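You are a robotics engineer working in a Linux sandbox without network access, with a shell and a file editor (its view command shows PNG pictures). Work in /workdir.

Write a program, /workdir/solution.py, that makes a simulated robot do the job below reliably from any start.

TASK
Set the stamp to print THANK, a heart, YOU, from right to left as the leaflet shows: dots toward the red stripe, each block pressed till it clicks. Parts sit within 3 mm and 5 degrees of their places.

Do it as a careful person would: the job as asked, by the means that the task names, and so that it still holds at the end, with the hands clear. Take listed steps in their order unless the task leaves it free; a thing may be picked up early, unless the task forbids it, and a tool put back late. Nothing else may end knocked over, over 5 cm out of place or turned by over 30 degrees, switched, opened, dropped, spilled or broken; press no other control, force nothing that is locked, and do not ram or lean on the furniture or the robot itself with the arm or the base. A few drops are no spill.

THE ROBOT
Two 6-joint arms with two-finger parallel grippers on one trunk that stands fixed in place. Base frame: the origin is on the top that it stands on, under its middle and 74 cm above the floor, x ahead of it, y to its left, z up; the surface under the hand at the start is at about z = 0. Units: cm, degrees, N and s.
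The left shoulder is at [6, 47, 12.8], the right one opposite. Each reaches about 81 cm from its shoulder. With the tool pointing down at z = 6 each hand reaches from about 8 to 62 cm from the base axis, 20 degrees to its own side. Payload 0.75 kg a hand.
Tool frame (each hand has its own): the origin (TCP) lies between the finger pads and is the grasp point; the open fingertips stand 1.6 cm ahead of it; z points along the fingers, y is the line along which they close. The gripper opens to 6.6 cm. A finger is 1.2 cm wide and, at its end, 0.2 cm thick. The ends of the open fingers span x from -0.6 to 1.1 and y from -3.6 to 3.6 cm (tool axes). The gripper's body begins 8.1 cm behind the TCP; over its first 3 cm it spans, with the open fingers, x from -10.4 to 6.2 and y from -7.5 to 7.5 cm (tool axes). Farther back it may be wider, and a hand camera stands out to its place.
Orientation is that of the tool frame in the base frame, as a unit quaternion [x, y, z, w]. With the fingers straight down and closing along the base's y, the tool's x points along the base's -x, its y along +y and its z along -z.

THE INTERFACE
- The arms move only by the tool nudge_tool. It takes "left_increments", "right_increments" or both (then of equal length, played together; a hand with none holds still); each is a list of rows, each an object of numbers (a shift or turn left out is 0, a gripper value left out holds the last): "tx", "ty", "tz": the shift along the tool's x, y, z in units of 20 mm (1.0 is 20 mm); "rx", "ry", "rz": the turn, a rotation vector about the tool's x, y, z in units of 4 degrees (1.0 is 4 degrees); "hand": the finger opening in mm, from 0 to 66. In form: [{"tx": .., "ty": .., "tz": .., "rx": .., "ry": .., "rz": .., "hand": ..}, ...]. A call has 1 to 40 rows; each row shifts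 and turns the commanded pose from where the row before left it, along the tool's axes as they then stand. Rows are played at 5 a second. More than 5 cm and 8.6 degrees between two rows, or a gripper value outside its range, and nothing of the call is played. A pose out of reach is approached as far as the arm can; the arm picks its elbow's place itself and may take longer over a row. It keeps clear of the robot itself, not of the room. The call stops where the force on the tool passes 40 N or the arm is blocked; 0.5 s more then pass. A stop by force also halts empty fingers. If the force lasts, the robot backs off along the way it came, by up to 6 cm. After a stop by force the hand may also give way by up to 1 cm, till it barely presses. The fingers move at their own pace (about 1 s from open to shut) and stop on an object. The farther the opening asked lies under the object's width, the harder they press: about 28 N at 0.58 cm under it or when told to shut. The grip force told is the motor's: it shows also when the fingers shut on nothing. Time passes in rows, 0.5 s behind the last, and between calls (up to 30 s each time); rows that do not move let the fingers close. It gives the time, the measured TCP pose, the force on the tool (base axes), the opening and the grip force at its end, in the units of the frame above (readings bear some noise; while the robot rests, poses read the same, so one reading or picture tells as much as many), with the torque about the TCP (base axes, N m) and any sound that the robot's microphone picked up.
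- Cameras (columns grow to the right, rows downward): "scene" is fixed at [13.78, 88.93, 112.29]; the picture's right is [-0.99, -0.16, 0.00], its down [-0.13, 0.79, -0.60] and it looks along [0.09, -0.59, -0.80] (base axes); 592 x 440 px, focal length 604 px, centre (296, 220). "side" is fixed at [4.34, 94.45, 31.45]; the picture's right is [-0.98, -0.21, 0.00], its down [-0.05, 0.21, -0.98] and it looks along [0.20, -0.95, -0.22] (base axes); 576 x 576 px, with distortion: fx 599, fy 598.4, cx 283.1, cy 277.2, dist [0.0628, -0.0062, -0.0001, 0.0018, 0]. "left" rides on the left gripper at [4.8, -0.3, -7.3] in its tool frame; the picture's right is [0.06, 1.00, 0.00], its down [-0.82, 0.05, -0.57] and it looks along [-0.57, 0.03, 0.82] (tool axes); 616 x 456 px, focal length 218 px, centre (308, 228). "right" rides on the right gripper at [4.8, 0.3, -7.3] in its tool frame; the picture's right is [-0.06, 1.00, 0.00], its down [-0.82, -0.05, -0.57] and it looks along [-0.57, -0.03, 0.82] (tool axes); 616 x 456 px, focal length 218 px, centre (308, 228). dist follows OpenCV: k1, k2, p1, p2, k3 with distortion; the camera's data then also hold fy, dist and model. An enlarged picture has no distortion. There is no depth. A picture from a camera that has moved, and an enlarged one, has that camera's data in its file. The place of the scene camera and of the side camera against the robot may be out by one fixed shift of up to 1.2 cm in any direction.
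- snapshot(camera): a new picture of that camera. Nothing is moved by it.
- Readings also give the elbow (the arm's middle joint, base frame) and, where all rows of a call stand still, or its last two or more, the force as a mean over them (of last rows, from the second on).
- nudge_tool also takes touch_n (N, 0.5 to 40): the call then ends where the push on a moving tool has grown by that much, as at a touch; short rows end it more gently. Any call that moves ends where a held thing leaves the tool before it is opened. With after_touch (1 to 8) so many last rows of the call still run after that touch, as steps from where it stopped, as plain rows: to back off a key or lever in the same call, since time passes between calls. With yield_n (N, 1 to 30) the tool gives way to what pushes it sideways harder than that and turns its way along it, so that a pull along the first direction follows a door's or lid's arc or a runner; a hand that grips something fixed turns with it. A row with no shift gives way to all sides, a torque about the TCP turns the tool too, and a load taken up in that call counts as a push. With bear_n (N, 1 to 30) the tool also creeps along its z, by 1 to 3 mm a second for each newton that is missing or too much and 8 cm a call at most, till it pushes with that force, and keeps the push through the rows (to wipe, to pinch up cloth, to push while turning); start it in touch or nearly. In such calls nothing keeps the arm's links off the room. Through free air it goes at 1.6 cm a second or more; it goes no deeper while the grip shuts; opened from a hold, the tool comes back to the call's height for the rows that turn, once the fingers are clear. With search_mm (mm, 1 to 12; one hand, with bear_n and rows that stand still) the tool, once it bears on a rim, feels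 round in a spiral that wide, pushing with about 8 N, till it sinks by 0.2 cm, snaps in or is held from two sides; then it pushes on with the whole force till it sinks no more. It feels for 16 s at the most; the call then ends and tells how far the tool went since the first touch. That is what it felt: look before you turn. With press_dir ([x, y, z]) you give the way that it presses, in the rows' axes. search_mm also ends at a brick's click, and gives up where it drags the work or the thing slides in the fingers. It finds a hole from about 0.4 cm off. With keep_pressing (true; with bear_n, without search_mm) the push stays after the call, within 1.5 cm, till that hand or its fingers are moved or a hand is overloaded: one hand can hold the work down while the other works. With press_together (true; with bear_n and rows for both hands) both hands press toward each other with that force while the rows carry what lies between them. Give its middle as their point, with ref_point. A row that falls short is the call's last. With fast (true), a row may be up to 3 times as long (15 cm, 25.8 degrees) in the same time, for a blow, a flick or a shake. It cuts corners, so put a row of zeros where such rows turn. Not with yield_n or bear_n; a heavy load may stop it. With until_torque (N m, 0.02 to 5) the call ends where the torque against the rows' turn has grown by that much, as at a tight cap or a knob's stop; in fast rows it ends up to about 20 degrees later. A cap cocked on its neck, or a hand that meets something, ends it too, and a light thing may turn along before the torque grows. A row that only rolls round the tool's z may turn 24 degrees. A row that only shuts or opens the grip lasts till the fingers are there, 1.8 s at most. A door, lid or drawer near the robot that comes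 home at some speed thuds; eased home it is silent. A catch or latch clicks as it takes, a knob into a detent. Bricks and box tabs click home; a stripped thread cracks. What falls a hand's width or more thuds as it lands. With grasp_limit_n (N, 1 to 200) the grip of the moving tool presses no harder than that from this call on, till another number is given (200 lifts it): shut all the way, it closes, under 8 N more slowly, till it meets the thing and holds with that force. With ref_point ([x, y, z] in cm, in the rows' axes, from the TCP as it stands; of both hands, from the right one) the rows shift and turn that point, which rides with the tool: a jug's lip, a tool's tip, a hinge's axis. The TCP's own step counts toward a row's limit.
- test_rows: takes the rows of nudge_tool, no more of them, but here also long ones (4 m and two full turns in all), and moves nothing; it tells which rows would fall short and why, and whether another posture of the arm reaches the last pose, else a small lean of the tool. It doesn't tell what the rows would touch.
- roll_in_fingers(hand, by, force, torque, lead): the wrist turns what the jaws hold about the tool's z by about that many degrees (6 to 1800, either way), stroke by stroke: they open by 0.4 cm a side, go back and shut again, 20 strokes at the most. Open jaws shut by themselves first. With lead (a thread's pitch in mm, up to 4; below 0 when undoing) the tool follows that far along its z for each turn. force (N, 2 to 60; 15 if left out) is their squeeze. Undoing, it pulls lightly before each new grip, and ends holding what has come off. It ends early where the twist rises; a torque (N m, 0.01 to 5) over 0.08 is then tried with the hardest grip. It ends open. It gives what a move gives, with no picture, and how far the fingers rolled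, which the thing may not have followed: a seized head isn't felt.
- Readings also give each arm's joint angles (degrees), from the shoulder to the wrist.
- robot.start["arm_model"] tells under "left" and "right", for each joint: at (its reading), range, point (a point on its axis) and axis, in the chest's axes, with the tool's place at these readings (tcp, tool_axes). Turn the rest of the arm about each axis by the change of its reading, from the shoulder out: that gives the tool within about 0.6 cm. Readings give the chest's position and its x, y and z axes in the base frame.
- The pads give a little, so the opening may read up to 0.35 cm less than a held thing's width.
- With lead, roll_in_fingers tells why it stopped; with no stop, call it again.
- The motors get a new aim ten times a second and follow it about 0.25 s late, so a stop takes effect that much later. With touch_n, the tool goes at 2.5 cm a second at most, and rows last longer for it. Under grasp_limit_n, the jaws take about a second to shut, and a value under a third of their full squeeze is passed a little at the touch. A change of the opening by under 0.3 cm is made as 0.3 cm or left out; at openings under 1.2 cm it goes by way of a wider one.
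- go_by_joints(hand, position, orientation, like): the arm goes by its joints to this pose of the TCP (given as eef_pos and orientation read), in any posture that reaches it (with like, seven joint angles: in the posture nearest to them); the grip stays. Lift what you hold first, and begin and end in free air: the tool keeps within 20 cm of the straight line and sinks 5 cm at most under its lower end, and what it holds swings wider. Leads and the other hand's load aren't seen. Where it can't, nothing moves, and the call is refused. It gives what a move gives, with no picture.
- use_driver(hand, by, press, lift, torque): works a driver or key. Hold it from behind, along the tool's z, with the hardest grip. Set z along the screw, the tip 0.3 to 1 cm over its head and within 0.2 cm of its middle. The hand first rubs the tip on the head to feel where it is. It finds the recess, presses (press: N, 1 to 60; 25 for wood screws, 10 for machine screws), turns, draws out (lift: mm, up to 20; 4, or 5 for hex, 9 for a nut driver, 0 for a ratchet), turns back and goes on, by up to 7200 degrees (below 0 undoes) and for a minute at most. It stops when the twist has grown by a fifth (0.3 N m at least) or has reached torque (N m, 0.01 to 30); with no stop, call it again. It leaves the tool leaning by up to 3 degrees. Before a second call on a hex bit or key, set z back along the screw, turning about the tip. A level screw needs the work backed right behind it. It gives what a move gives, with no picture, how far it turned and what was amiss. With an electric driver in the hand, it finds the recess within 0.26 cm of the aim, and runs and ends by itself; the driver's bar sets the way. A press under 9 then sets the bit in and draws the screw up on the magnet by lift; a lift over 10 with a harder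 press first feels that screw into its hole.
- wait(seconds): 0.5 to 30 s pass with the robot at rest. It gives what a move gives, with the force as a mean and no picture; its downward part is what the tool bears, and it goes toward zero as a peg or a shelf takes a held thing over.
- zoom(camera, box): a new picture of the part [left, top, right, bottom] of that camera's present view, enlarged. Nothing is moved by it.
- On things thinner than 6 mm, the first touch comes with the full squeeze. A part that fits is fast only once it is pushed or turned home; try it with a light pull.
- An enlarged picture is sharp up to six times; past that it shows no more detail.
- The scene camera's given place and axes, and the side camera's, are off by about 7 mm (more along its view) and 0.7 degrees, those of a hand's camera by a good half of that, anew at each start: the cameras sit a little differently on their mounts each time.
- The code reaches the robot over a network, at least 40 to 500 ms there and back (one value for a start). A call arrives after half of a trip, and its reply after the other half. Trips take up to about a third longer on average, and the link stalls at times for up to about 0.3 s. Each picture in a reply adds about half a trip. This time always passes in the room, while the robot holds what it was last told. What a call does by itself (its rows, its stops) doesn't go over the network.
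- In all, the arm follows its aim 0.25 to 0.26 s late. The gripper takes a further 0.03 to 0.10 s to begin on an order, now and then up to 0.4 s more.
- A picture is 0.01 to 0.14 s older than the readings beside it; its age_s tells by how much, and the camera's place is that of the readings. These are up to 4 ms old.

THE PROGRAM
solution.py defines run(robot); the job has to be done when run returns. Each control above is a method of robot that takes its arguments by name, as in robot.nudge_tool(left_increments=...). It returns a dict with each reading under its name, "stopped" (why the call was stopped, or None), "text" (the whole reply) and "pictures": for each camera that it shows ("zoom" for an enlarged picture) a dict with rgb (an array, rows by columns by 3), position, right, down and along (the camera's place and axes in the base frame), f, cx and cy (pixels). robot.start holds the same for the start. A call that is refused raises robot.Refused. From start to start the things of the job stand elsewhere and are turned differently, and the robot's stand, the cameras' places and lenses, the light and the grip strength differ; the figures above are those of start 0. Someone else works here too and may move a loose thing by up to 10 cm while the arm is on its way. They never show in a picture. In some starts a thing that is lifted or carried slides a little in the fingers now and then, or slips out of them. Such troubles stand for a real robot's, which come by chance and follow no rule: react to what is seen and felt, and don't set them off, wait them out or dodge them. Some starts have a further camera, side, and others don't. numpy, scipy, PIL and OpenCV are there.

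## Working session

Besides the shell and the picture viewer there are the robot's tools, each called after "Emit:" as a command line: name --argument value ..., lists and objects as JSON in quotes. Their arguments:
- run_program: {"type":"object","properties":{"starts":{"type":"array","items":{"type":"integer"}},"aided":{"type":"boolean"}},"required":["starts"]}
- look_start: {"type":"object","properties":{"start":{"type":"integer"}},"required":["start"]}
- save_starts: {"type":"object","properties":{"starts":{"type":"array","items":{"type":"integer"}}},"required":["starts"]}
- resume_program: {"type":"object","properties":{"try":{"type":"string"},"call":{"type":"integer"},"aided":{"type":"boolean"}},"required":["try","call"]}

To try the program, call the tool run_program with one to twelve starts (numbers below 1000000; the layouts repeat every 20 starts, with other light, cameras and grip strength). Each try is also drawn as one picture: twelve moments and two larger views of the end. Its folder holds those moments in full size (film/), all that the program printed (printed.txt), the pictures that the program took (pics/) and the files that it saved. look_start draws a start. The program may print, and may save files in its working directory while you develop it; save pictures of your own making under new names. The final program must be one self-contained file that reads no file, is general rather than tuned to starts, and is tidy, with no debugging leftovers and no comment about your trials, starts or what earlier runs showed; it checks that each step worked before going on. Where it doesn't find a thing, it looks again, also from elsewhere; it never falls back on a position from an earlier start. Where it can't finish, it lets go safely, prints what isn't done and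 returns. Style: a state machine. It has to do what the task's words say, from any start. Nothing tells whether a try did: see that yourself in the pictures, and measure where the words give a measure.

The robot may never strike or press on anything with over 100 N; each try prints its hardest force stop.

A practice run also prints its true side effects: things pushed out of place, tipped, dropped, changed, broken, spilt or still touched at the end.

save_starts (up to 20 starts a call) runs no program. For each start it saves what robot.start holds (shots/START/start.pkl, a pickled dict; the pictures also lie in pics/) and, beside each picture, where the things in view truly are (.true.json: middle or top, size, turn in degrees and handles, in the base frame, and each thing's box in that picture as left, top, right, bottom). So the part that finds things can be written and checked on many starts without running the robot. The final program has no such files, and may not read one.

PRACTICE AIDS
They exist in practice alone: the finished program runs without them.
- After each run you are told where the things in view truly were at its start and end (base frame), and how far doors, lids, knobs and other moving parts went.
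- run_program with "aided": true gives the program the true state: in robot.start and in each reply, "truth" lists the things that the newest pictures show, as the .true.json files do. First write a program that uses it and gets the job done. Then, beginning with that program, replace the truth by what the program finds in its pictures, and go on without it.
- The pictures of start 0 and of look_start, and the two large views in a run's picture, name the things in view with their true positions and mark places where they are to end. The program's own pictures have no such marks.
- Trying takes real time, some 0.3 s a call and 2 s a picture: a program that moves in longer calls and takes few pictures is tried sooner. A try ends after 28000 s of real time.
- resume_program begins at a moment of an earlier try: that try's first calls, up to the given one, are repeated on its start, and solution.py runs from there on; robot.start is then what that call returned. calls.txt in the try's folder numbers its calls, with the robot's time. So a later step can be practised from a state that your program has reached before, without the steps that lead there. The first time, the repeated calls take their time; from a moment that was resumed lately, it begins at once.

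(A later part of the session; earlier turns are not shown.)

```bash
cd /workdir; cut -c1-230 runs/008_start3/dev.txt
```

```text
[0 0s] == 0 insert
[4 436s] high view 1 holder [17.57 -2.03  3.03] [  0.08   0.38 -90.22] held [ 0.24 -0.01  1.84] 0.91 | rel mm [-0.7   3.8  28.87] [ 0.57 -1.46  0.18] | zoom [-0.08  4.04 29.11]
[7 438s] low view 3 holder [17.58 -1.98  2.98] [  0.04   0.36 -90.26] held [ 0.24 -0.01  1.8 ] 0.83 | rel mm [-1.18 -0.38 11.96] [ 0.01 -0.7   0.59] | zoom [-0.79 -0.44 12.1 ]
[8 440s]    hover [ 0.21  2.03  3.85  0.26  0.14 -0.47] q err [ 0.18  0.24  0.05  0.23 -0.08 -0.4 ]
[9 442s]    hover [-0.25 -0.13  2.07 -0.01  0.05  0.2 ] q err [-0.02  0.    0.02 -0.02  0.02  0.19]
[10 444s]    hover [ 0.2   0.19  1.45 -0.17 -0.13  0.03] q err [ 0.11 -0.14  0.09 -0.13 -0.12  0.2 ]
[11 445s]    hover [-0.67 -0.29  2.63 -0.09  0.12  0.19] q err [-0.    0.03  0.1  -0.13 -0.04  0.25]
[12 447s]    hover [ 0.5   0.56  1.94  0.17  0.06 -0.28] q err [ 0.02  0.12 -0.19  0.15  0.18 -0.32]
[13 449s]    hover [-0.06 -0.63  1.98  0.01  0.06 -0.04] q err [-0.08  0.06 -0.09 -0.02  0.09 -0.11]
[14 451s]    hover [-0.61 -0.61  0.9  -0.25 -0.05  0.2 ] q err [ 0.02 -0.25  0.12 -0.25 -0.    0.34]
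[16 451s] hover view 5 holder [17.58 -2.03  2.97] [ -0.06   0.55 -90.26] held [0.17 0.01 1.92] 0.78 | rel mm [-0.6  -0.55 -0.59] [ 0.31 -1.92 -0.13] | zoom [-0.07 -0.55 -0.4 ]
[17 453s]    hover [ 1.47 -0.44  1.07 -0.03 -0.11 -0.33] q err [-0.05 -0.06 -0.12  0.01  0.07 -0.37]
[18 455s]    hover [ 0.45  1.19  3.83  0.31  0.05 -0.04] q err [-0.02  0.12  0.23  0.32 -0.2  -0.23]
[19 457s]    hover [0.32 0.75 2.58 0.13 0.04 0.14] q err [ 0.01 -0.04  0.19  0.13 -0.07  0.08]
[20 459s]    hover [ 1.37  0.42  2.04 -0.12 -0.06  0.06] q err [ 0.14 -0.03  0.04 -0.11 -0.12  0.25]
[21 461s]    hover [ 0.86 -0.22  1.58 -0.22  0.18  0.16] q err [ 0.12  0.01 -0.12 -0.31  0.19  0.44]
[22 462s] (0.1, 0) down [ 0.38 -1.01 -0.94 -0.23  0.19  0.2 ] [2.2 1.  4.1]
[23 462s] (0.1, 0) down [-0.29 -0.55 -2.88 -0.26  0.36  0.15] [2.3 1.3 4.4]
[24 463s] (0.1, 0) down [-0.37 -0.82 -6.07 -0.28  0.21  0.03] [1.8 1.4 2.2]
[26 463s] in view 7 holder [17.56 -1.97  3.01] [ -0.02   0.49 -90.34] held [ 0.24 -0.01  1.84] 0.69 | rel mm [ 1.06 -0.42 -5.53] [-1.47 -0.75  0.96] | zoom [ 1.28 -0.45 -5.53]
[29 464s] out view 9 holder [17.38 -2.65  3.  ] [ -0.04   0.47 -90.67] held [ 0.22 -0.01  1.86] 0.75 | rel mm [ 1.15 -0.41 -3.06] [-2.15 -2.31  1.14] | zoom [ 1.46 -0.43 -3.05]
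[30 467s]    hover [-1.01 -0.92  1.95 -0.15  0.19 -0.12] q err [-0.01  0.13 -0.2  -0.24  0.2  -0.01]
[31 468s]    hover [-1.49 -0.39  0.92  0.02 -0.12  0.03] q err [-0.12 -0.23  0.1   0.07  0.03 -0.12]
[32 470s]    hover [-1.19 -0.53  2.38 -0.07  0.1   0.19] q err [-0.03  0.08 -0.03 -0.12  0.02  0.22]
[33 472s]    hover [-0.61  1.08  1.6   0.26 -0.05  0.03] q err [ 0.02 -0.01 -0.08  0.3   0.12 -0.1 ]
[34 474s]    hover [-1.09  1.05  2.48 -0.07  0.09  0.02] q err [ 0.21  0.02  0.08 -0.12 -0.04  0.29]
[35 475s] (-0.1, 0) down [-0.87  0.09  0.28 -0.09  0.1   0.06] [0.9 0.5 3.3]
[36 476s] (-0.1, 0) down [-1.07  0.25 -0.33 -0.09  0.11 -0.09] [1.6 0.3 9.9]
[37 477s] (-0.1, 0) down [-1.17  0.34 -0.63 -0.1   0.11 -0.09] [ 1.6  0.  12.4]
[39 477s] in view 11 holder [17.35 -2.64  2.98] [ -0.22   0.75 -90.63] held [0.25 0.   1.79] 0.83 | rel mm [-1.54  0.58  0.09] [ 0.07  2.38 -0.26] | zoom [-1.09  0.62  0.15]
[42 478s] out view 13 holder [17.35 -2.72  2.98] [ -0.17   0.62 -90.73] held [ 0.25 -0.    1.78] 0.85 | rel mm [ 3.83 -1.23  1.14] [-0.5   0.97 -0.37] | zoom [ 4.23 -1.27  1.09]
[43 480s]    hover [ 1.49 -0.09  1.38  0.05 -0.41 -0.07] q err [-0.2  -0.02 -0.11  0.19 -0.24 -0.36]
[44 482s]    hover [-1.29  1.86  2.15  0.03  0.22 -0.22] q err [ 0.09 -0.08  0.15 -0.05  0.15 -0.11]
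[45 484s]    hover [-0.91  0.99  2.21 -0.14  0.2   0.1 ] q err [ 0.08 -0.02  0.08 -0.22  0.09  0.29]
[46 486s]    hover [-0.39  0.86  2.59  0.03  0.06  0.09] q err [-0.05  0.05  0.06  0.02 -0.04  0.04]
[47 488s]    hover [-0.6   0.98  2.45 -0.05  0.13  0.09] q err [ 0.03  0.02  0.07 -0.1   0.02  0.17]
[48 488s] (0, 0.1) down [-0.56  0.87  0.12 -0.09  0.29  0.14] [2.  0.5 3.6]
[49 489s] (0, 0.1) down [-0.65  0.65 -0.38 -0.09  0.3   0.15] [ 0.2 -0.5  9.6]
[50 490s] (0, 0.1) down [-0.65  0.55 -0.59 -0.09  0.3   0.15] [ 0.7 -0.1 12.1]
[52 490s] in view 15 holder [17.32 -2.69  2.96] [  0.03   0.46 -90.69] held [ 0.25 -0.    1.78] 0.87 | rel mm [-0.56  0.85 -0.7 ] [-0.47  0.01 -0.02] | zoom [-0.35  0.76 -0.65]
[55 491s] out view 17 holder [17.33 -2.87  3.  ] [ -0.02   0.5  -90.91] held [ 0.25 -0.    1.78] 0.84 | rel mm [ 3.18 -0.4   0.79] [-0.66 -1.29  0.01] | zoom [ 3.57 -0.49  0.77]
[56 494s]    hover [ 0.11  0.14  1.64  0.16 -0.1   0.2 ] q err [ 0.06 -0.1   0.07  0.21 -0.01  0.15]
[57 495s]    hover [ 0.76 -1.42  1.73 -0.17  0.22 -0.28] q err [ 0.12  0.22 -0.38 -0.27  0.32 -0.02]
[58 497s]    hover [ 0.89 -1.92  1.62 -0.12 -0.57 -0.16] q err [-0.12 -0.25  0.26  0.05 -0.59 -0.31]
[59 499s]    hover [-0.06 -1.17  1.44 -0.17 -0.11  0.19] q err [ 0.05 -0.16  0.1  -0.14 -0.1   0.3 ]
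[60 500s] (0, -0.1) down [-1.11 -0.68  0.54 -0.02  0.06  0.21] [0.9 1.1 4.2]
[61 501s] (0, -0.1) down [-0.79 -0.8  -0.56 -0.03  0.06  0.23] [ 1.9 -0.4  8.8]
[62 502s] (0, -0.1) down [-0.57 -0.65 -1.32  0.05 -0.01  0.24] [ 2.1 -0.9 12.1]
[64 502s] in view 19 holder [17.31 -2.86  2.96] [ -0.25   0.78 -90.89] held [ 0.25 -0.    1.78] 0.84 | rel mm [-0.18 -0.48 -1.14] [ 0.33 -0.17  0.11] | zoom [ 0.25 -0.44 -1.11]
[67 503s] out view 21 holder [17.27 -3.1   3.01] [ -0.12   0.6  -91.11] held [ 0.25 -0.    1.77] 0.83 | rel mm [ 1.96 -0.87  0.47] [-0.25 -1.15  0.24] | zoom [ 2.33 -0.92  0.5 ]
[68 505s]    hover [-0.21  1.57  2.13  0.19  0.34  0.02] q err [ 0.07  0.11 -0.12  0.09  0.39  0.05]
[69 507s]    hover [ 0.7   0.48  2.28  0.07 -0.31  0.15] q err [-0.09 -0.12  0.24  0.18 -0.38 -0.04]
[70 508s] (0.05, 0.05) down [ 0.05  0.32 -0.03  0.13 -0.21  0.19] [2.  1.  3.6]
[71 509s] (0.05, 0.05) down [-0.23  0.13 -2.35  0.11 -0.2   0.06] [1.2 0.8 3.4]
[72 510s] (0.05, 0.05) down [-0.5   0.02 -5.37  0.09 -0.19  0.1 ] [1.6 0.7 2.9]
[74 510s] in view 23 holder [17.25 -3.07  2.99] [ -0.1    0.59 -91.09] held [ 0.25 -0.    1.76] 0.65 | rel mm [ 0.17  0.28 -5.26] [-0.26  0.06  0.21] | zoom [ 0.28  0.17 -5.35]
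[77 511s] out view 25 holder [17.14 -3.66  2.99] [ -0.02   0.49 -91.22] held [ 0.26 -0.    1.73] 0.9 | rel mm [ 0.62 -0.29 -1.4 ] [-0.59 -0.52  0.13] | zoom [ 0.9  -0.33 -1.29]
[78 513s]    hover [-1.23 -1.6   1.23 -0.17 -0.17  0.02] q err [-0.13 -0.28  0.23 -0.13 -0.16 -0.04]
[79 515s]    hover [ 0.09 -0.26  2.98 -0.09 -0.12  0.17] q err [ 0.09  0.08  0.09 -0.05 -0.31  0.29]
[80 517s]    hover [-0.49  0.08  2.35  0.3   0.17  0.05] q err [-0.07  0.17 -0.16  0.27  0.23 -0.16]
[81 519s]    hover [-0.39 -0.24  2.45 -0.11  0.05  0.18] q err [ 0.11  0.06  0.02 -0.12 -0.06  0.35]
[82 521s]    hover [-0.79 -0.32  1.82  0.09 -0.24 -0.14] q err [-0.08 -0.21  0.26  0.16 -0.25 -0.3 ]
[83 522s] (-0.05, -0.05) down [-0.88 -0.37  0.21  0.08 -0.24 -0.12] [0.8 0.3 5.6]
[84 522s] (-0.05, -0.05) down [-0.36 -0.48 -2.9  -0.03 -0.32 -0.07] [1.5 1.5 3.3]
[85 523s] (-0.05, -0.05) down [-0.51 -0.63 -5.1   0.03 -0.23 -0.12] [0.6 1.2 3.2]
[87 523s] in view 27 holder [17.1  -3.62  2.97] [ -0.01   0.52 -91.21] held [ 0.2  -0.02  1.79] 0.81 | rel mm [-0.9   0.06 -6.03] [ 0.52  0.8  -0.38] | zoom [-0.57  0.03 -6.04]
[90 525s] out view 29 holder [16.96 -4.2   3.  ] [ -0.03   0.46 -91.5 ] held [ 0.26 -0.    1.73] 0.9 | rel mm [ 0.5  -0.55 -1.94] [-1.19 -1.5   0.45] | zoom [ 0.79 -0.51 -1.93]
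[91 527s]    hover [-0.41 -1.01  2.18 -0.14  0.26 -0.05] q err [-0.04  0.14 -0.15 -0.24  0.22  0.03]
[92 529s]    hover [ 0.5   1.39  1.55  0.19 -0.22  0.03] q err [ 0.07 -0.14  0.08  0.28 -0.11 -0.04]
[93 531s]    hover [ 0.83 -0.24  1.37  0.01  0.1   0.13] q err [ 0.    0.15 -0.34 -0.01  0.3   0.14]
[94 532s]    hover [ 0.06 -0.25  2.41 -0.13  0.09 -0.06] q err [ 0.06  0.1  -0.04 -0.17 -0.    0.09]
[95 534s]    hover [ 0.31  0.5   1.65  0.2  -0.21  0.11] q err [-0.07 -0.11  0.07  0.28 -0.11 -0.1 ]
[96 535s] (0, 0) down [-0.38  0.4  -0.28  0.19 -0.2  -0.02] [1.7 1.  3.8]
[97 536s] (0, 0) down [-0.38  0.11 -3.14 -0.01 -0.21  0.09] [0.5 0.2 4.5]
[98 537s] (0, 0) down [-0.14 -0.28 -5.41  0.06 -0.28  0.12] [0.6 1.7 3.9]
[100 537s] in view 31 holder [16.96 -4.2   2.99] [ -0.23   0.72 -91.51] held [ 0.21 -0.02  1.78] 0.81 | rel mm [-0.79  0.68 -5.95] [ 1.68  0.33 -0.78] | zoom [-0.41  0.65 -5.82]
[103 538s] out view 33 holder [16.89 -4.76  3.  ] [ -0.05   0.51 -91.98] held [ 0.27 -0.    1.72] 0.92 | rel mm [ 0.63 -0.34 -1.58] [ 0.42 -2.23 -0.21] | zoom [ 0.95 -0.27 -1.55]
[104 540s]    hover [-0.08  0.29  2.84  0.05 -0.01  0.02] q err [ 0.01  0.06  0.11  0.06 -0.16 -0.  ]
[105 542s]    hover [ 0.4  -0.81  0.91 -0.11 -0.16 -0.29] q err [-0.06 -0.13 -0.06 -0.09  0.01 -0.3 ]
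[106 544s]    hover [ 0.69  0.03  1.43 -0.11 -0.18 -0.05] q err [ 0.07 -0.09 -0.01 -0.07 -0.11  0.06]
[107 546s]    hover [-1.12  0.01  2.99  0.1   0.39  0.28] q err [-0.05  0.2  -0.04 -0.    0.24  0.24]
[108 548s]    hover [-0.34 -0.11  2.5  -0.09 -0.17 -0.32] q err [ 0.01 -0.13  0.28 -0.06 -0.34 -0.28]
[109 549s] down [-0.08 -0.8   0.38 -0.11  0.   -0.43] [1.4 1.1 4. ] 2.28
[110 550s] down [-0.36 -0.88 -0.25 -0.13  0.17 -0.5 ] [1.  1.5 9.8] 2.28
[111 550s] down [-0.1  -0.92 -3.93 -0.08  0.1  -0.44] [0.2 0.8 4.2] 2.28
[112 551s] down [ 0.01 -0.96 -7.25 -0.18  0.02 -0.48] [-0.7  0.7  4. ] 2.28
[113 552s] down [-0.05 -0.86 -8.04 -0.12  0.11 -0.38] [ 0.6  1.9 10.9] 2.28
[114 553s] down [-0.22 -0.75 -8.24 -0.05  0.19 -0.37] [ 1.   2.  16.3] 2.28
[116 553s] in view 35 holder [16.85 -4.75  2.97] [ -0.07   0.55 -92.11] held [ 0.26 -0.    1.73] 0.7 | rel mm [-0.2  -0.26 -7.95] [-0.7   0.34  0.17] | zoom [ 0.14 -0.29 -7.9 ]
[117 554s]   < nudge_tool None ['heard: snap']
[117 554s] down [-0.17 -0.15 -8.79 -0.67  0.5   0.15] [ 0.1 -1.3 17.9] 2.28
[118 555s] down [-0.51 -0.02 -9.17 -0.52  0.67  0.26] [ 0.9 -3.7 20.7] 2.31
[119 556s] down [ -1.46  -0.21 -10.94  -0.56   1.     0.3 ] [-1.5 -4.8 21.7] 2.31
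[120 557s] down [ -2.03  -0.05 -12.68  -0.59   1.16   0.33] [-0.1 -3.  21.5] 2.31
[122 557s] in view 37 holder [16.84 -4.67  2.94] [ -0.01   0.52 -92.08] held [0.4  0.   1.36] 0.68 | rel mm [ 0.07  0.06 -8.89] [-0.5   0.23 -0.03] | zoom [ 0.16 -0.01 -9.  ]
[123 558s] down [ -0.67  -0.01 -10.45  -0.39   0.39  -0.02] [-0.7 -3.2 22.3] 2.31
[124 559s] down [ -0.98  -0.01 -10.99  -0.48   0.46  -0.01] [-1.  -3.3 27. ] 2.31
[125 560s] down [ -1.15  -0.06 -11.12  -0.5    0.62  -0.  ] [-1.2 -4.3 33.1] 2.28
[126 560s] down [ -1.41   0.12 -11.18  -0.33   0.63   0.09] [-1.9 -5.3 37.1] 2.28
[128 560s] in view 39 holder [16.84 -4.61  2.94] [ -0.03   0.54 -92.03] held [0.49 0.01 1.12] 0.64 | rel mm [ 0.14  0.1  -8.82] [-0.43  0.37  0.03] | zoom [ 0.4   0.05 -8.82]
```

```bash
cd /workdir && ls && wc -l src/*
```

```text
body.py
build.py
cal005.pkl
devlib.py
fits005.pkl
mont.py
pics
runs
shots
show.py
solution.py
src
start0
t1.py
t2.py
t3.py
t4.out
t4.py
t5.py
t6.py
t7.py
v
v0.py
x1.py
x2.py
x3.py
xlib.py
  311 src/10_core.py
  261 src/20_blocks.py
  374 src/30_arm.py
   94 src/40_plan.py
  383 src/50_job.py
   79 src/dev.py
 1502 total
```

```bash
cd /workdir && cat src/10_core.py
```

```text
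"""Sets the type of a stamp: THANK, a heart, YOU, from right to left, dots toward the red stripe.

The arms are calibrated against their own fingers and the holder. Each block is then found and
read with the hand cameras, stood up if it lies, lined up with its pocket by sight and pressed
home. Lengths are in cm, angles in radians, and poses are 4 x 4 matrices in the base frame.
"""
from collections import namedtuple
from itertools import combinations, islice, product

import cv2
import numpy as np
from scipy.optimize import least_squares
from scipy.spatial.transform import Rotation

MESSAGE = ("T", "H", "A", "N", "K", "heart", "Y", "O", "U")

# A block's axes: x across its thin side, y from the dot to the letter's head, z out of the letter.
BLOCK = np.array([0.9, 1.2, 1.4])  # half sizes
RELIEF = 0.2
# The holder's axes lie in its top: x toward the first pocket, y away from the stripe, z up.
HOLDER = np.array([11.2, 3.0, 1.1])
POCKET = np.array([0.94, 1.24])
POCKET_DEPTH = 1.0
PITCH = 2.2
BOARD_TOP = 0.8
HOLDER_TOP = BOARD_TOP + 2 * HOLDER[2]

DEG = np.pi / 180
X, Y, Z = np.eye(3)


# ---------------------------------------------------------------- geometry

def turn(vector):
    return cv2.Rodrigues(np.array(vector, float))[0]


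def turn_of(matrix):
    return Rotation.from_matrix(matrix[:3, :3]).as_rotvec()


def pose(axes=np.eye(3), at=(0, 0, 0)):
    result = np.eye(4)
    result[:3, :3], result[:3, 3] = axes, at
    return result


def shift(x=0.0, y=0.0, z=0.0):
    return pose(at=(x, y, z))


def inverse(frame):
    return pose(frame[:3, :3].T, -frame[:3, :3].T @ frame[:3, 3])


def carry(frame, points):
    return np.asarray(points, float) @ frame[:3, :3].T + frame[:3, 3]


def norm(vectors):
    return np.linalg.norm(vectors, axis=-1)


def unit(vectors):
    return vectors / (norm(vectors)[..., None] + 1e-12)


def wrap(angle):
    return (angle + np.pi) % (2 * np.pi) - np.pi


def heading(angle):
    return np.array([np.cos(angle), np.sin(angle), 0.0])


def gap(a, b):
    """The distance and the angle between two poses."""
    return norm(a[:3, 3] - b[:3, 3]), norm(turn_of(a[:3, :3].T @ b[:3, :3]))


def box_distance(points, frame, half):
    beyond = np.abs((points - frame[:3, 3]) @ frame[:3, :3]) - half
    return norm(np.maximum(beyond, 0)) + np.minimum(beyond.max(-1), 0)


def rod_distance(points, a, b, radius):
    a, b = np.asarray(a, float), np.asarray(b, float)
    share = np.clip((points - a) @ (b - a) / ((b - a) @ (b - a)), 0, 1)
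    return norm(points - a - share[..., None] * (b - a)) - radius


def box_hides(eye, points, frame, half):
    """Whether the box lies between the eye and each of the points."""
    start = (eye - frame[:3, 3]) @ frame[:3, :3]
    rays = (points - eye) @ frame[:3, :3] + 1e-9
    low, high = (-half - start) / rays, (half - start) / rays
    enters, leaves = np.minimum(low, high).max(-1), np.maximum(low, high).min(-1)
    return (enters < leaves) & (enters < 1) & (leaves > 0)


# ---------------------------------------------------------------- pictures and edge fitting

def camera_pose(picture):
    u, _, vt = np.linalg.svd(np.column_stack([picture["right"], picture["down"], picture["along"]]))
    return pose(u @ vt, picture["position"])


class View:
    """A picture, the pose of its camera, and a mask of what the hand's own fingers leave free."""

    def __init__(self, picture, frame):
        self.rgb = picture["rgb"].astype(np.float32)
        self.pose = frame
        self.f = picture["f"]
        self.centre = np.array([picture["cx"], picture["cy"]]) - 0.5
        self.size = np.array(self.rgb.shape[1::-1])
        self.free = np.ones(self.rgb.shape[:2], np.uint8)

    @property
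    def eye(self):
        return self.pose[:3, 3]

    def project(self, points):
        local = (np.asarray(points, float) - self.eye) @ self.pose[:3, :3]
        return self.centre + self.f * local[..., :2] / np.maximum(local[..., 2:], 1e-3)

    def on_plane(self, pixels, height):
        flat = (np.asarray(pixels, float) - self.centre) / self.f
        rays = flat @ self.pose[:3, :2].T + self.pose[:3, 2]
        return self.eye + rays * (height - self.eye[2]) / np.minimum(rays[..., 2:], -1e-3)

    def sample(self, pixels, image=None):
        image = self.rgb if image is None else image
        where = pixels.reshape(len(pixels), -1, 2).astype(np.float32)
        values = cv2.remap(image, where, None, cv2.INTER_LINEAR, borderMode=cv2.BORDER_REPLICATE)
        return values.reshape(pixels.shape[:-1] + image.shape[2:])

    def shows(self, pixels, margin=2):
        inside = ((pixels >= margin) & (pixels <= self.size - 1 - margin)).all(-1)
        index = np.clip(pixels, 0, self.size - 1).astype(int)
        return inside & (self.free[index[..., 1], index[..., 0]] > 0)

    def cover(self, corners):
        outline = cv2.convexHull(np.clip(self.project(corners), -2e4, 2e4).astype(np.int32))
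        cv2.fillConvexPoly(self.free, outline, 0)


# An edge runs from a to b. Crossing it toward `out`, the colour changes as `tint` says.
Edge = namedtuple("Edge", "a b out tint")
Fit = namedtuple("Fit", "pose share count weight")
ANY_CHANGE, LESS_RED, BLUER, DARKER, BRIGHTER = (0, 0, 0), (-1, 1, 0), (-1, 0, 1), (-0.5, -0.3, -0.2), (0.2, 0.3, 0.5)


def edge_points(edges, spacing):
    a, b, out, tint = (np.array(column, float) for column in zip(*edges))
    counts = np.maximum(4, norm(b - a) / spacing).astype(int)
    which = np.repeat(np.arange(len(edges)), counts)
    share = np.concatenate([(np.arange(n) + 0.5) / n for n in counts])[:, None]
    return a[which] + share * (b - a)[which], unit(b - a)[which], out[which], tint[which]


def find_edges(view, pixels, normals, tints, reach):
    """Where the colour changes most as expected along each normal, and whether it does at all."""
    steps = np.arange(-reach - 1, reach + 1.01, 0.5)
    lines = pixels[:, None] + steps[:, None] * normals[:, None]
    sideways = 1.5 * normals[:, None, ::-1] * (1, -1)
    profile = sum(view.sample(lines + k * sideways) for k in (-1, 0, 1)) / 3
    level = (profile[:, 4:] + profile[:, :-4]) / 2 if reach >= 8 else profile.mean(1, keepdims=True)
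    change = (profile[:, 4:] - profile[:, :-4]) / (level + 10)
    strength = np.where(tints.any(1)[:, None], (change * tints[:, None]).sum(2), 2 * norm(change))
    best = strength.argmax(1)
    inner = np.clip(best, 1, strength.shape[1] - 2)
    before, peak, after = (strength[np.arange(len(best)), inner + k] for k in (-1, 0, 1))
    offsets = steps[2:-2][inner] + 0.25 * (before - after) / np.minimum(before - 2 * peak + after, -1e-6)
    return pixels + offsets[:, None] * normals, (best == inner) & (peak > 0.12)


def fit_edges(view, frame, outline, reaches, spacing, boxes=(), trust=(np.inf, np.inf)):
    """Moves a thing's pose till its edges lie on those in the picture.

    outline(eye, reach) lists the edges to use, boxes may hide some of them, and trust tells how
    far the given pose may be out (angle, distance).
    """
    guess, pull = frame, np.repeat(1 / np.square(trust), 3)
    fit = Fit(frame, 0.0, 0, np.zeros((6, 6)))
    for reach in reaches:
        points, along, out, tints = edge_points(outline(carry(inverse(frame), view.eye), reach), spacing)
        placed = carry(frame, points)
        pixels = view.project(placed)
        seen = view.shows(pixels)
        for box in boxes:
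            seen &= ~box_hides(view.eye, placed, *box)
        if seen.sum() < 12:
            return Fit(frame, 0.0, 0, fit.weight)
        points, pixels = points[seen], pixels[seen]
        normals = unit(view.project(carry(frame, points + 0.01 * along[seen])) - pixels)[:, ::-1] * (1, -1)
        outward = view.project(carry(frame, points + 0.01 * out[seen])) - pixels
        normals *= np.where((outward * normals).sum(1) < 0, -1, 1)[:, None]
        found, good = find_edges(view, pixels, normals, tints[seen], reach)
        good &= view.shows(found)
        points, found, normals = points[good], found[good], normals[good]
        for step in range(6):
            placed = carry(frame, points)
            local = (placed - view.eye) @ view.pose[:3, :3]
            errors = ((view.project(placed) - found) * normals).sum(1)
            slopes = np.column_stack([normals, -(normals * local[:, :2]).sum(1) / local[:, 2]])
            slopes = view.f / local[:, 2:] * slopes @ view.pose[:3, :3].T
            slopes = np.hstack([np.cross(placed - frame[:3, 3], slopes), slopes])
            scale = max(0.7, reach / (2 + step))
            weights = 1 / (1 + (errors / scale) ** 2) ** 2 / (3 * scale) ** 2
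            weight = slopes.T @ (slopes * weights[:, None])
            strayed = np.r_[turn_of(frame @ inverse(guess)), frame[:3, 3] - guess[:3, 3]]
            move = -np.linalg.solve(weight + np.diag(pull + np.repeat([30, 0.1], 3)),
                                    slopes.T @ (weights * errors) + pull * strayed)
            frame = pose(turn(move[:3]) @ frame[:3, :3], frame[:3, 3] + move[3:])
        count = int((np.abs(errors) < 1.2).sum())
        fit = Fit(frame, count / seen.sum(), count, weight)
    return fit


# ---------------------------------------------------------------- the fingers, as a hand camera sees them

FINGERTIP = 1.55


def finger_section(width, side, back, grow=0.0):
    """The corners of a finger's cross section, so far back from its tip, in the tool's axes."""
    xs = (0.855 + 0.21 * back + grow, -0.155 - 0.352 * back - grow)
    ys = (width / 2 + 0.1 * back - grow, width / 2 + 0.16 + 0.422 * back + grow)
    return np.array([(x, side * y, FINGERTIP - back + grow) for x, y in product(xs, ys)])


def finger_outline(width):
    edges = []
    for side in (-1, 1):
        tip, root = finger_section(width, side, 0), finger_section(width, side, 2.5)
        edges += [Edge(tip[0], tip[2], -side * Y, BRIGHTER), Edge(tip[2], root[2], -side * Y, BRIGHTER),
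                  Edge(tip[1], root[1], Z, BRIGHTER)]
    return lambda eye, reach: edges


def cover_fingers(view, tool, width, grow):
    for side in (-1, 1):
        blade = [finger_section(width, side, back, grow) for back in (0, 6.3)]
        root = [(x, side * (width / 2 + y), z) for x, y, z in product((-2.2, 2.4), (0.4, 3.6), (-3.4, -6))]
        view.cover(carry(tool, np.vstack(blade)))
        view.cover(carry(tool, root))


# ---------------------------------------------------------------- the holder

def pocket_pose(holder, index):
    """The middle of a pocket's mouth."""
    return holder @ shift(x=(len(MESSAGE) // 2 - index) * PITCH)


def holder_box(holder):
    return holder @ shift(z=-HOLDER[2]), HOLDER


def holder_outline(eye, reach):
    """The stripe and the rim; the pockets, which all look alike, only once the pose is near."""
    length, width, _ = HOLDER
    edges = []
    for side in (-1, 1):
        y, x = -2.2 + 0.3 * side, 10.47 * side
        edges += [Edge((-10.4, y, 0.04), (10.4, y, 0.04), side * Y, LESS_RED),
                  Edge((x, -2.5, 0.04), (x, -1.9, 0.04), side * X, LESS_RED)]
        if side * eye[1] < width:
            edges.append(Edge((-length, side * width, 0), (length, side * width, 0), side * Y, BLUER))
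        if side * eye[0] < length:
            edges.append(Edge((side * length, -width, 0), (side * length, width, 0), side * X, BLUER))
        if reach < 8:
            for index in range(len(MESSAGE)):
                middle = pocket_pose(np.eye(4), index)[0, 3]
                x, y = middle + side * POCKET[0], side * POCKET[1]
                edges += [Edge((x, -1.1, 0), (x, 1.1, 0), -side * X, DARKER),
                          Edge((middle - 0.8, y, 0), (middle + 0.8, y, 0), -side * Y, DARKER)]
    return edges


def fit_holder(view, guess, boxes=(), reaches=(24, 14, 8, 5, 3, 2)):
    return fit_edges(view, guess, holder_outline, reaches, 0.3, boxes, trust=(8 * DEG, 3))


def find_holder(view, boxes=()):
    """The holder, found by its red stripe, or None."""
    red, green, blue = np.moveaxis(cv2.GaussianBlur(view.rgb, (0, 0), 0.7) + 6, 2, 0)
    mask = (red > 2 * green) & (blue > 0.7 * green) & (red > 45) & (view.free > 0)
    count, labels = cv2.connectedComponents(mask.astype(np.uint8))
    fits = []
    for label in range(1, count):
        pixels = np.argwhere(labels == label)[:, ::-1]
        if len(pixels) < 30:
            continue
        points = view.on_plane(pixels, HOLDER_TOP)[:, :2]
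        along = np.linalg.eigh(np.cov(points.T))[1][:, 1]
        spread = (points - points.mean(0)) @ along
        if not 16 < np.ptp(spread) < 27:
            continue
        middle = points.mean(0) + along * (spread.max() + spread.min()) / 2
        for yaw in np.arctan2(along[1], along[0]) + np.array([0, np.pi]):
            guess = pose(turn(yaw * Z), (*middle, HOLDER_TOP)) @ shift(y=2.2)
            fits += [fit_holder(view, guess @ shift(x=slide), boxes, (12, 8, 5, 3, 2)) for slide in (0, -1, 1)]
    fits = [fit for fit in fits if fit.share > 0.65 and fit.count > 200]
    return max(fits, key=lambda fit: fit.count, default=None)


def level(frame, height):
    """The pose laid flat at this height."""
    return pose(turn(np.arctan2(frame[1, 0], frame[0, 0]) * Z), (*frame[:2, 3], height))
```

```bash
cd /workdir && cat src/20_blocks.py
```

```text
# ---------------------------------------------------------------- finding blocks

ROUNDING = 0.08
FACES = np.vstack([np.eye(3), -np.eye(3)])
SEAMS = np.array([(a, b) for a, b in combinations(FACES, 2) if a @ b == 0])  # each edge, by its two faces
SEAM_POINTS = BLOCK * (SEAMS.sum(1)[:, None] + np.cross(SEAMS[:, 0], SEAMS[:, 1])[:, None] * [[-0.6], [0], [0.6]])
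FACE_POINTS = BLOCK * np.array([[face + 0.75 * (a * np.roll(face, 1) + b * np.roll(face, 2))
                                 for a, b in product((-1, 1), repeat=2)] for face in FACES])
STANCES = (np.eye(3), turn(np.pi / 2 * Y), turn(np.pi / 2 * X))


def block_outline(eye, reach):
    edges = []
    for a, b in SEAMS:
        along, middle = np.cross(a, b), (a + b) * (BLOCK - ROUNDING)
        facing = sorted(unit(eye - face * BLOCK) @ face for face in (a, b))
        if facing[1] > 0 and not 0 < facing[0] < 0.15:
            out = unit(a + b if facing[0] > 0 else np.cross(along, eye - middle))
            out *= np.sign(out @ (a + b))
            middle, half = middle + ROUNDING * out, along * (BLOCK - 0.15)
            edges.append(Edge(middle - half, middle + half, out, ANY_CHANGE))
    return edges


def blurred(image, sigma):
    return cv2.GaussianBlur(image.astype(np.float32), (0, 0), sigma)


def edge_field(rgb, free):
    """The sharp edges of a picture, faint or strong alike, as vectors at twice their normal's angle."""
    logs = np.log(blurred(rgb, 0.7) + 12)
    layers = np.dstack([logs.mean(2), 1.2 * (logs[..., 0] - logs[..., 2])])
    field = ((np.gradient(layers, axis=1) + 1j * np.gradient(layers, axis=0)) ** 2).sum(2)
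    size = np.sqrt(np.abs(field))
    ridge = np.maximum(size - blurred(size, 2), 0)
    field *= ridge / (0.7 * cv2.dilate(ridge, np.ones((3, 3))) + 0.3 * ridge + 0.006) / (size ** 2 + 1e-9)
    return np.dstack([field.real, field.imag]) * cv2.erode(free.astype(np.uint8), np.ones((5, 5)))[..., None]


def beige(rgb):
    red, green, blue = np.moveaxis(blurred(rgb, 0.7) + 3, 2, 0)
    return (red > 1.02 * blue) & (red < 1.6 * green) & (green > 0.98 * blue) & (red > 0.22 * np.percentile(red, 98))


class Patch(View):
    """The part of a view round a point, seen straight on and made ready to score block poses."""

    def __init__(self, view, at, span, scale=12):
        along, distance, count = unit(at - view.eye), norm(at - view.eye), int(span * scale)
        right = unit(np.cross(view.pose[:3, 1], along))
        axes = np.column_stack([right, np.cross(along, right), along])
        pixels = view.project(at + (np.indices((count, count)).T - (count - 1) / 2) / scale @ axes[:, :2].T)
        rgb = view.sample(pixels, blurred(view.rgb, 0.4 * view.f / distance / scale))
        super().__init__({"rgb": rgb, "f": scale * distance, "cx": count / 2, "cy": count / 2}, pose(axes, view.eye))
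        self.free = view.shows(pixels).astype(np.uint8)
        field, colour = edge_field(rgb, self.free), blurred(beige(rgb) | (self.free == 0), 1)
        self.coarse, self.fine = (np.dstack([blurred(field, sigma) * (0.6 + sigma), colour, self.free]).astype(np.float32)
                                  for sigma in (2, 0.8))

    def scores(self, maps, axes, middles):
        """How well a block in each of these poses would explain the edges and colours."""
        facing = np.einsum("ni,nij->nj", self.eye - middles, axes) @ FACES.T - np.tile(BLOCK, 2)
        facing = np.maximum(facing / norm(self.eye - middles)[:, None], 0)
        sides = facing[:, (SEAMS @ FACES.T).argmax(2)]
        points = np.vstack([SEAM_POINTS.reshape(-1, 3), FACE_POINTS.reshape(-1, 3)])
        pixels = self.project(points @ axes.transpose(0, 2, 1) + middles[:, None])
        values = self.sample(pixels, maps)
        seams, faces = values[:, :36].reshape(-1, 12, 3, 4).mean(2), values[:, 36:].reshape(-1, 6, 4, 4).mean(2)
        runs = (pixels[:, 2:36:3] - pixels[:, :36:3]) @ np.array([1, 1j]) + 1e-6
        matches = -((seams[..., 0] - 1j * seams[..., 1]) * (runs / np.abs(runs)) ** 2).real
        weights = np.abs(runs) * np.where(sides.min(2) > 0, np.minimum(3 * sides.min(2), 0.7), sides.max(2) > 0)
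        edges = (weights * matches).sum(1) / (weights * (0.3 + 0.7 * seams[..., 3])).sum(1)
        return edges * (facing * faces[..., 2]).sum(1) / facing.sum(1)

    def climb(self, axes, middles, depth_step, tilt_cost):
        """The best (score, pose) that random steps from the best of these poses lead to."""
        rng, scores = np.random.default_rng(0), self.scores(self.coarse, axes, middles)
        for spread in (1, 1, 1, 0.8, 0.6, 0.45, 0.3, 0.2):
            order = np.argsort(-scores)[:int(3 + 12 * spread)]
            picks = np.r_[order, rng.choice(order, 300)]
            moves = rng.normal(size=(len(picks), 6)) * spread * (np.arange(len(picks)) >= len(order))[:, None]
            axes = Rotation.from_rotvec(moves[:, :3] * (4, 4, 6) * DEG).as_matrix() @ axes[picks]
            middles = middles[picks] + moves[:, 3:] * (0.12, 0.12, depth_step) @ self.pose[:3, :3].T
            scores = self.scores(self.coarse if spread > 0.7 else self.fine, axes, middles) * (1 - tilt_cost * tilt_of(axes))
        return scores.max(), pose(axes[scores.argmax()], middles[scores.argmax()])


def tilt_of(frame):
    """How far a block is from resting flat on one of its faces."""
    return np.arccos(np.minimum(np.abs(frame[..., 2, :3]).max(-1), 1))


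def half_height(frame):
    return np.abs(frame[2, :3]) @ BLOCK


def guess_blocks(view, near, radius, floor, leans=(0 * Z,)):
    """Likely poses of a block within the radius of a point, as (score, pose), the best first.

    floor(points) tells the height that a block would rest on; leans are the tilts to start from.
    """
    patch, steps = Patch(view, near, 2 * radius + 7), np.arange(-radius, radius + 0.01, 0.33)
    spots = near + np.array([(x, y, 0) for x, y in product(steps, steps) if np.hypot(x, y) <= radius])
    guesses = []
    for stance, lean in product(STANCES, leans):
        around = np.mean([floor(spots + 2 * norm(lean) * way) for way in (X, -X, Y, -Y)], 0)
        spots[:, 2] = half_height(stance) + around + 0.4 * norm(lean)
        turned = np.array([turn(lean) @ turn(yaw * Z) @ stance for yaw in np.arange(0, 180, 12) * DEG])
        guesses.append(patch.climb(np.repeat(turned, len(spots), 0), np.tile(spots, (len(turned), 1)), 0.0, 0.3))
    return sorted(guesses, key=lambda guess: -guess[0])


def fit_block(view, guess, boxes=(), trust=(6 * DEG, 0.3), slack=0.15):
    scale = view.f / norm(guess[:3, 3] - view.eye)
    reaches = [max(2, round(share * slack * scale)) for share in (1, 0.6, 0.4, 0.3)]
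    return fit_edges(view, guess, block_outline, reaches, 0.08, boxes, trust)


def locate_block(view, near, floor, boxes, expected=None, radius=1.7):
    """The exact pose of the resting block that a close picture shows near a point, or None."""
    guesses = guess_blocks(view, near, radius, floor, [18 * DEG * axis for axis in (0 * Z, X, -X, Y, -Y)])[:6]
    if expected is not None:
        score, frame = Patch(view, near, 10).climb(expected[None, :3, :3], expected[None, :3, 3], 0.1, 0.3)
        guesses.append((score + 0.05, frame))
    best, best_merit = None, 0.0
    for score, guess in guesses:
        fit = fit_block(view, guess, boxes)
        merit = fit.share + score - 0.3 * tilt_of(fit.pose) - 0.2 * gap(fit.pose, guess)[0]
        if score > 0.35 and fit.share > 0.62 and fit.count > 70 and merit > best_merit:
            best, best_merit = fit.pose, merit
    return best


def track_block(view, guess, boxes=()):
    """The fit of a block that is near the guessed pose and may be turned any way, or None."""
    rng = np.random.default_rng(0)
    axes = Rotation.from_rotvec(rng.normal(size=(3000, 3)) * 7 * DEG).as_matrix() @ guess[:3, :3]
    score, frame = Patch(view, guess[:3, 3], 9).climb(axes, guess[:3, 3] + rng.normal(size=(3000, 3)) * 0.3, 0.12, 0.0)
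    fits = [fit_block(view, start, boxes, slack=0.12) for start in (guess, frame)]
    fit = max(fits, key=lambda fit: fit.count)
    return fit if score > 0.35 and fit.share > 0.62 and fit.count > 60 else None


def like(frame, model):
    """The same block pose, with its axes named as nearly as possible like the model's."""
    flips = [np.diag([*signs, 1.0]) for signs in ((1, 1, 1), (1, -1, -1), (-1, 1, -1), (-1, -1, 1))]
    return min((frame @ flip for flip in flips), key=lambda option: gap(option, model)[1])


def find_board(views, holder, step=0.25):
    """The blue board round the holder as a box (pose, half sizes), from all the views together."""
    flat = step * (np.indices((560, 360)).T - (280, 180))
    points = carry(holder, np.dstack([flat, np.full(flat.shape[:2], BOARD_TOP - HOLDER_TOP)]))
    votes = np.zeros(flat.shape[:2])
    for view in views:
        pixels = view.project(points)
        red, _, blue = np.moveaxis(view.sample(pixels, blurred(view.rgb, 1)), 2, 0)
        steep = view.shows(pixels) * np.maximum(unit(view.eye - points)[..., 2] - 0.4, 0)
        votes += steep * np.where(blue > 1.1 * red + 6, 1.0, np.where(red > 60, -1.0, 0.0))
    blue = cv2.morphologyEx((votes > 0).astype(np.uint8), cv2.MORPH_OPEN, np.ones((9, 9)))
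    _, labels, stats, _ = cv2.connectedComponentsWithStats(blue)
    if len(stats) < 2 or stats[1:, 4].max() * step ** 2 < 500:
        return None
    cells = flat[labels == 1 + stats[1:, 4].argmax()].astype(np.float32)
    angle = ((cv2.minAreaRect(cells)[2] + 45) % 90 - 45) * DEG
    low, high = np.percentile(cells @ turn(angle * Z)[:2, :2], (2, 98), axis=0)
    middle = holder @ pose(turn(angle * Z)) @ shift(*(low + high) / 2, BOARD_TOP / 2 - HOLDER_TOP)
    return middle, np.r_[(high - low) / 2 / 0.96, BOARD_TOP / 2]


def spot_blocks(view, region, floor, step=0.12):
    """The rough poses of the blocks in a wide picture, as (score, pose); region(points) tells where to look."""
    spread = int(1.1 * view.eye[2] / step)
    points = np.dstack([step * (np.indices((2 * spread,) * 2).T - spread) + view.eye[:2], np.full((2 * spread,) * 2, 2.0)])
    pixels = view.project(points)
    rgb = view.sample(pixels, blurred(view.rgb, 0.4 * view.f / view.eye[2] * step))
    field = edge_field(rgb, view.shows(pixels)) * cv2.dilate(beige(rgb).astype(np.uint8), np.ones((5, 5)))[..., None]
    corners = blurred(norm(field), 1.2 / step) - norm(blurred(field, 1.2 / step))
    peaks = np.argwhere((corners == cv2.dilate(corners, np.ones((13, 13)))) & (corners > 0.035))
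    seeds = points[tuple(peaks.T)]
    seeds = seeds[region(seeds) & view.shows(view.project(seeds))]
    guesses = [guess_blocks(view, seed, 1.7, floor)[0] for seed in seeds]
    found = []
    for score, frame in sorted(guesses, key=lambda guess: -guess[0]):
        if score > 0.36 and all(gap(frame, other)[0] > 1.9 for _, other in found):
            found.append((score, frame))
    return found


# ---------------------------------------------------------------- reading letters

# The raised strokes, mirrored as type is, on a grid from -1 to 1 each way.
STROKES = {
    "T": [[(-1, 1), (1, 1)], [(0, 1), (0, -1)]],
    "H": [[(-1, -1), (-1, 1)], [(1, -1), (1, 1)], [(-1, 0), (1, 0)]],
    "A": [[(-1, -1), (0, 1), (1, -1)], [(-0.6, -0.35), (0.6, -0.35)]],
    "N": [[(1, -1), (1, 1), (-1, -1), (-1, 1)]],
    "K": [[(1, -1), (1, 1)], [(-1, 1), (1, -0.15)], [(0.4, 0.2), (-1, -1)]],
    "heart": [[(0, -0.9), (-1.1, 0.2), (-1, 0.7), (-0.55, 0.85), (0, 0.6), (0.55, 0.85), (1, 0.7), (1.1, 0.2), (0, -0.9)]],
    "Y": [[(-1, 1), (0, 0), (1, 1)], [(0, 0), (0, -1)]],
    "O": [[(np.cos(angle), np.sin(angle)) for angle in np.arange(13) * 30 * DEG]],
    "U": [[(-1, 1), (-1, -0.45), (-0.65, -0.9), (0, -1.03), (0.65, -0.9), (1, -0.45), (1, 1)]],
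    "E": [[(-1, 1), (1, 1), (1, -1), (-1, -1)], [(-0.55, 0), (1, 0)]],
    "L": [[(1, 1), (1, -1), (-1, -1)]],
    "V": [[(-1, 1), (0, -1), (1, 1)]],
}
DOT = np.array([0, -0.88, BLOCK[2] + 0.03])
FACE_STEP, FACE_MIDDLE = 0.03, np.array([28, 38])


def letter_picture(letter, eye):
    """Where a raised letter hides its block's end from an eye, which is given in the block's axes."""
    picture = np.zeros(2 * FACE_MIDDLE[::-1] + 1, np.uint8)
    for stroke, height in product(STROKES[letter], np.linspace(0, RELIEF, 6)):
        points = np.array(stroke) * (0.53, 0.61) + (0, 0.26) - height * eye[:2] / (eye[2] - BLOCK[2])
        line = [np.round(8 * (points / FACE_STEP + FACE_MIDDLE)).astype(np.int32)]
        cv2.polylines(picture, line, False, 1, 6, shift=3)
        if letter == "heart":
            cv2.fillPoly(picture, line, 1, shift=3)
    return blurred(picture, 1)


def face_picture(view, frame):
    """The colours of a block's +z end, against its own light parts, and the share of it in view."""
    flat = FACE_STEP * (np.indices(2 * FACE_MIDDLE + 1).T - FACE_MIDDLE)
    pixels = view.project(carry(frame, np.dstack([flat, np.full(flat.shape[:2], BLOCK[2])])))
    rgb = blurred(view.sample(pixels), 0.8) + 3
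    return rgb / np.percentile(rgb[4:-4, 4:-4], 80, axis=(0, 1)), view.shows(pixels).mean()


Reading = namedtuple("Reading", "pose letter")


def read_block(view, frame):
    """What a picture tells of a block: its pose with z out of the letter's end, and the letter.

    The letter is None if only the blank end shows or the strokes are unclear. If the picture
    tells nothing of either end, None is returned.
    """
    if carry(inverse(frame), view.eye)[2] < 0:
        frame = frame @ pose(turn(np.pi * X))
    if unit(carry(inverse(frame), view.eye) - BLOCK[2] * Z)[2] < 0.25:
        return None
    colours, share = face_picture(view, frame)
    inner = colours[5:-5, 5:-5]
    red = blurred(inner[..., 0] > 1.6 * inner[..., 1], 4)
    if share < 0.9:
        return None
    if red.max() < 0.3:
        blank = (inner[..., 0] < 0.55).mean() < 0.03
        return Reading(frame @ pose(turn(np.pi * X)), None) if blank else None
    if red.argmax() > red.size / 2:
        frame, colours = frame @ pose(turn(np.pi * Z)), colours[::-1, ::-1]
    dark = np.clip((0.8 - colours[12:-3, 3:-3, 0]) / 0.3, 0, 1)
    eye = carry(inverse(frame), view.eye)
    matches = sorted((cv2.matchTemplate(letter_picture(letter, eye)[9:], dark.astype(np.float32), cv2.TM_CCOEFF_NORMED).max(), letter)
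                     for letter in STROKES)
    (second, _), (best, letter) = matches[-2:]
    return Reading(frame, letter if best > 0.75 and 1 - second > 1.8 * (1 - best) else None)
```

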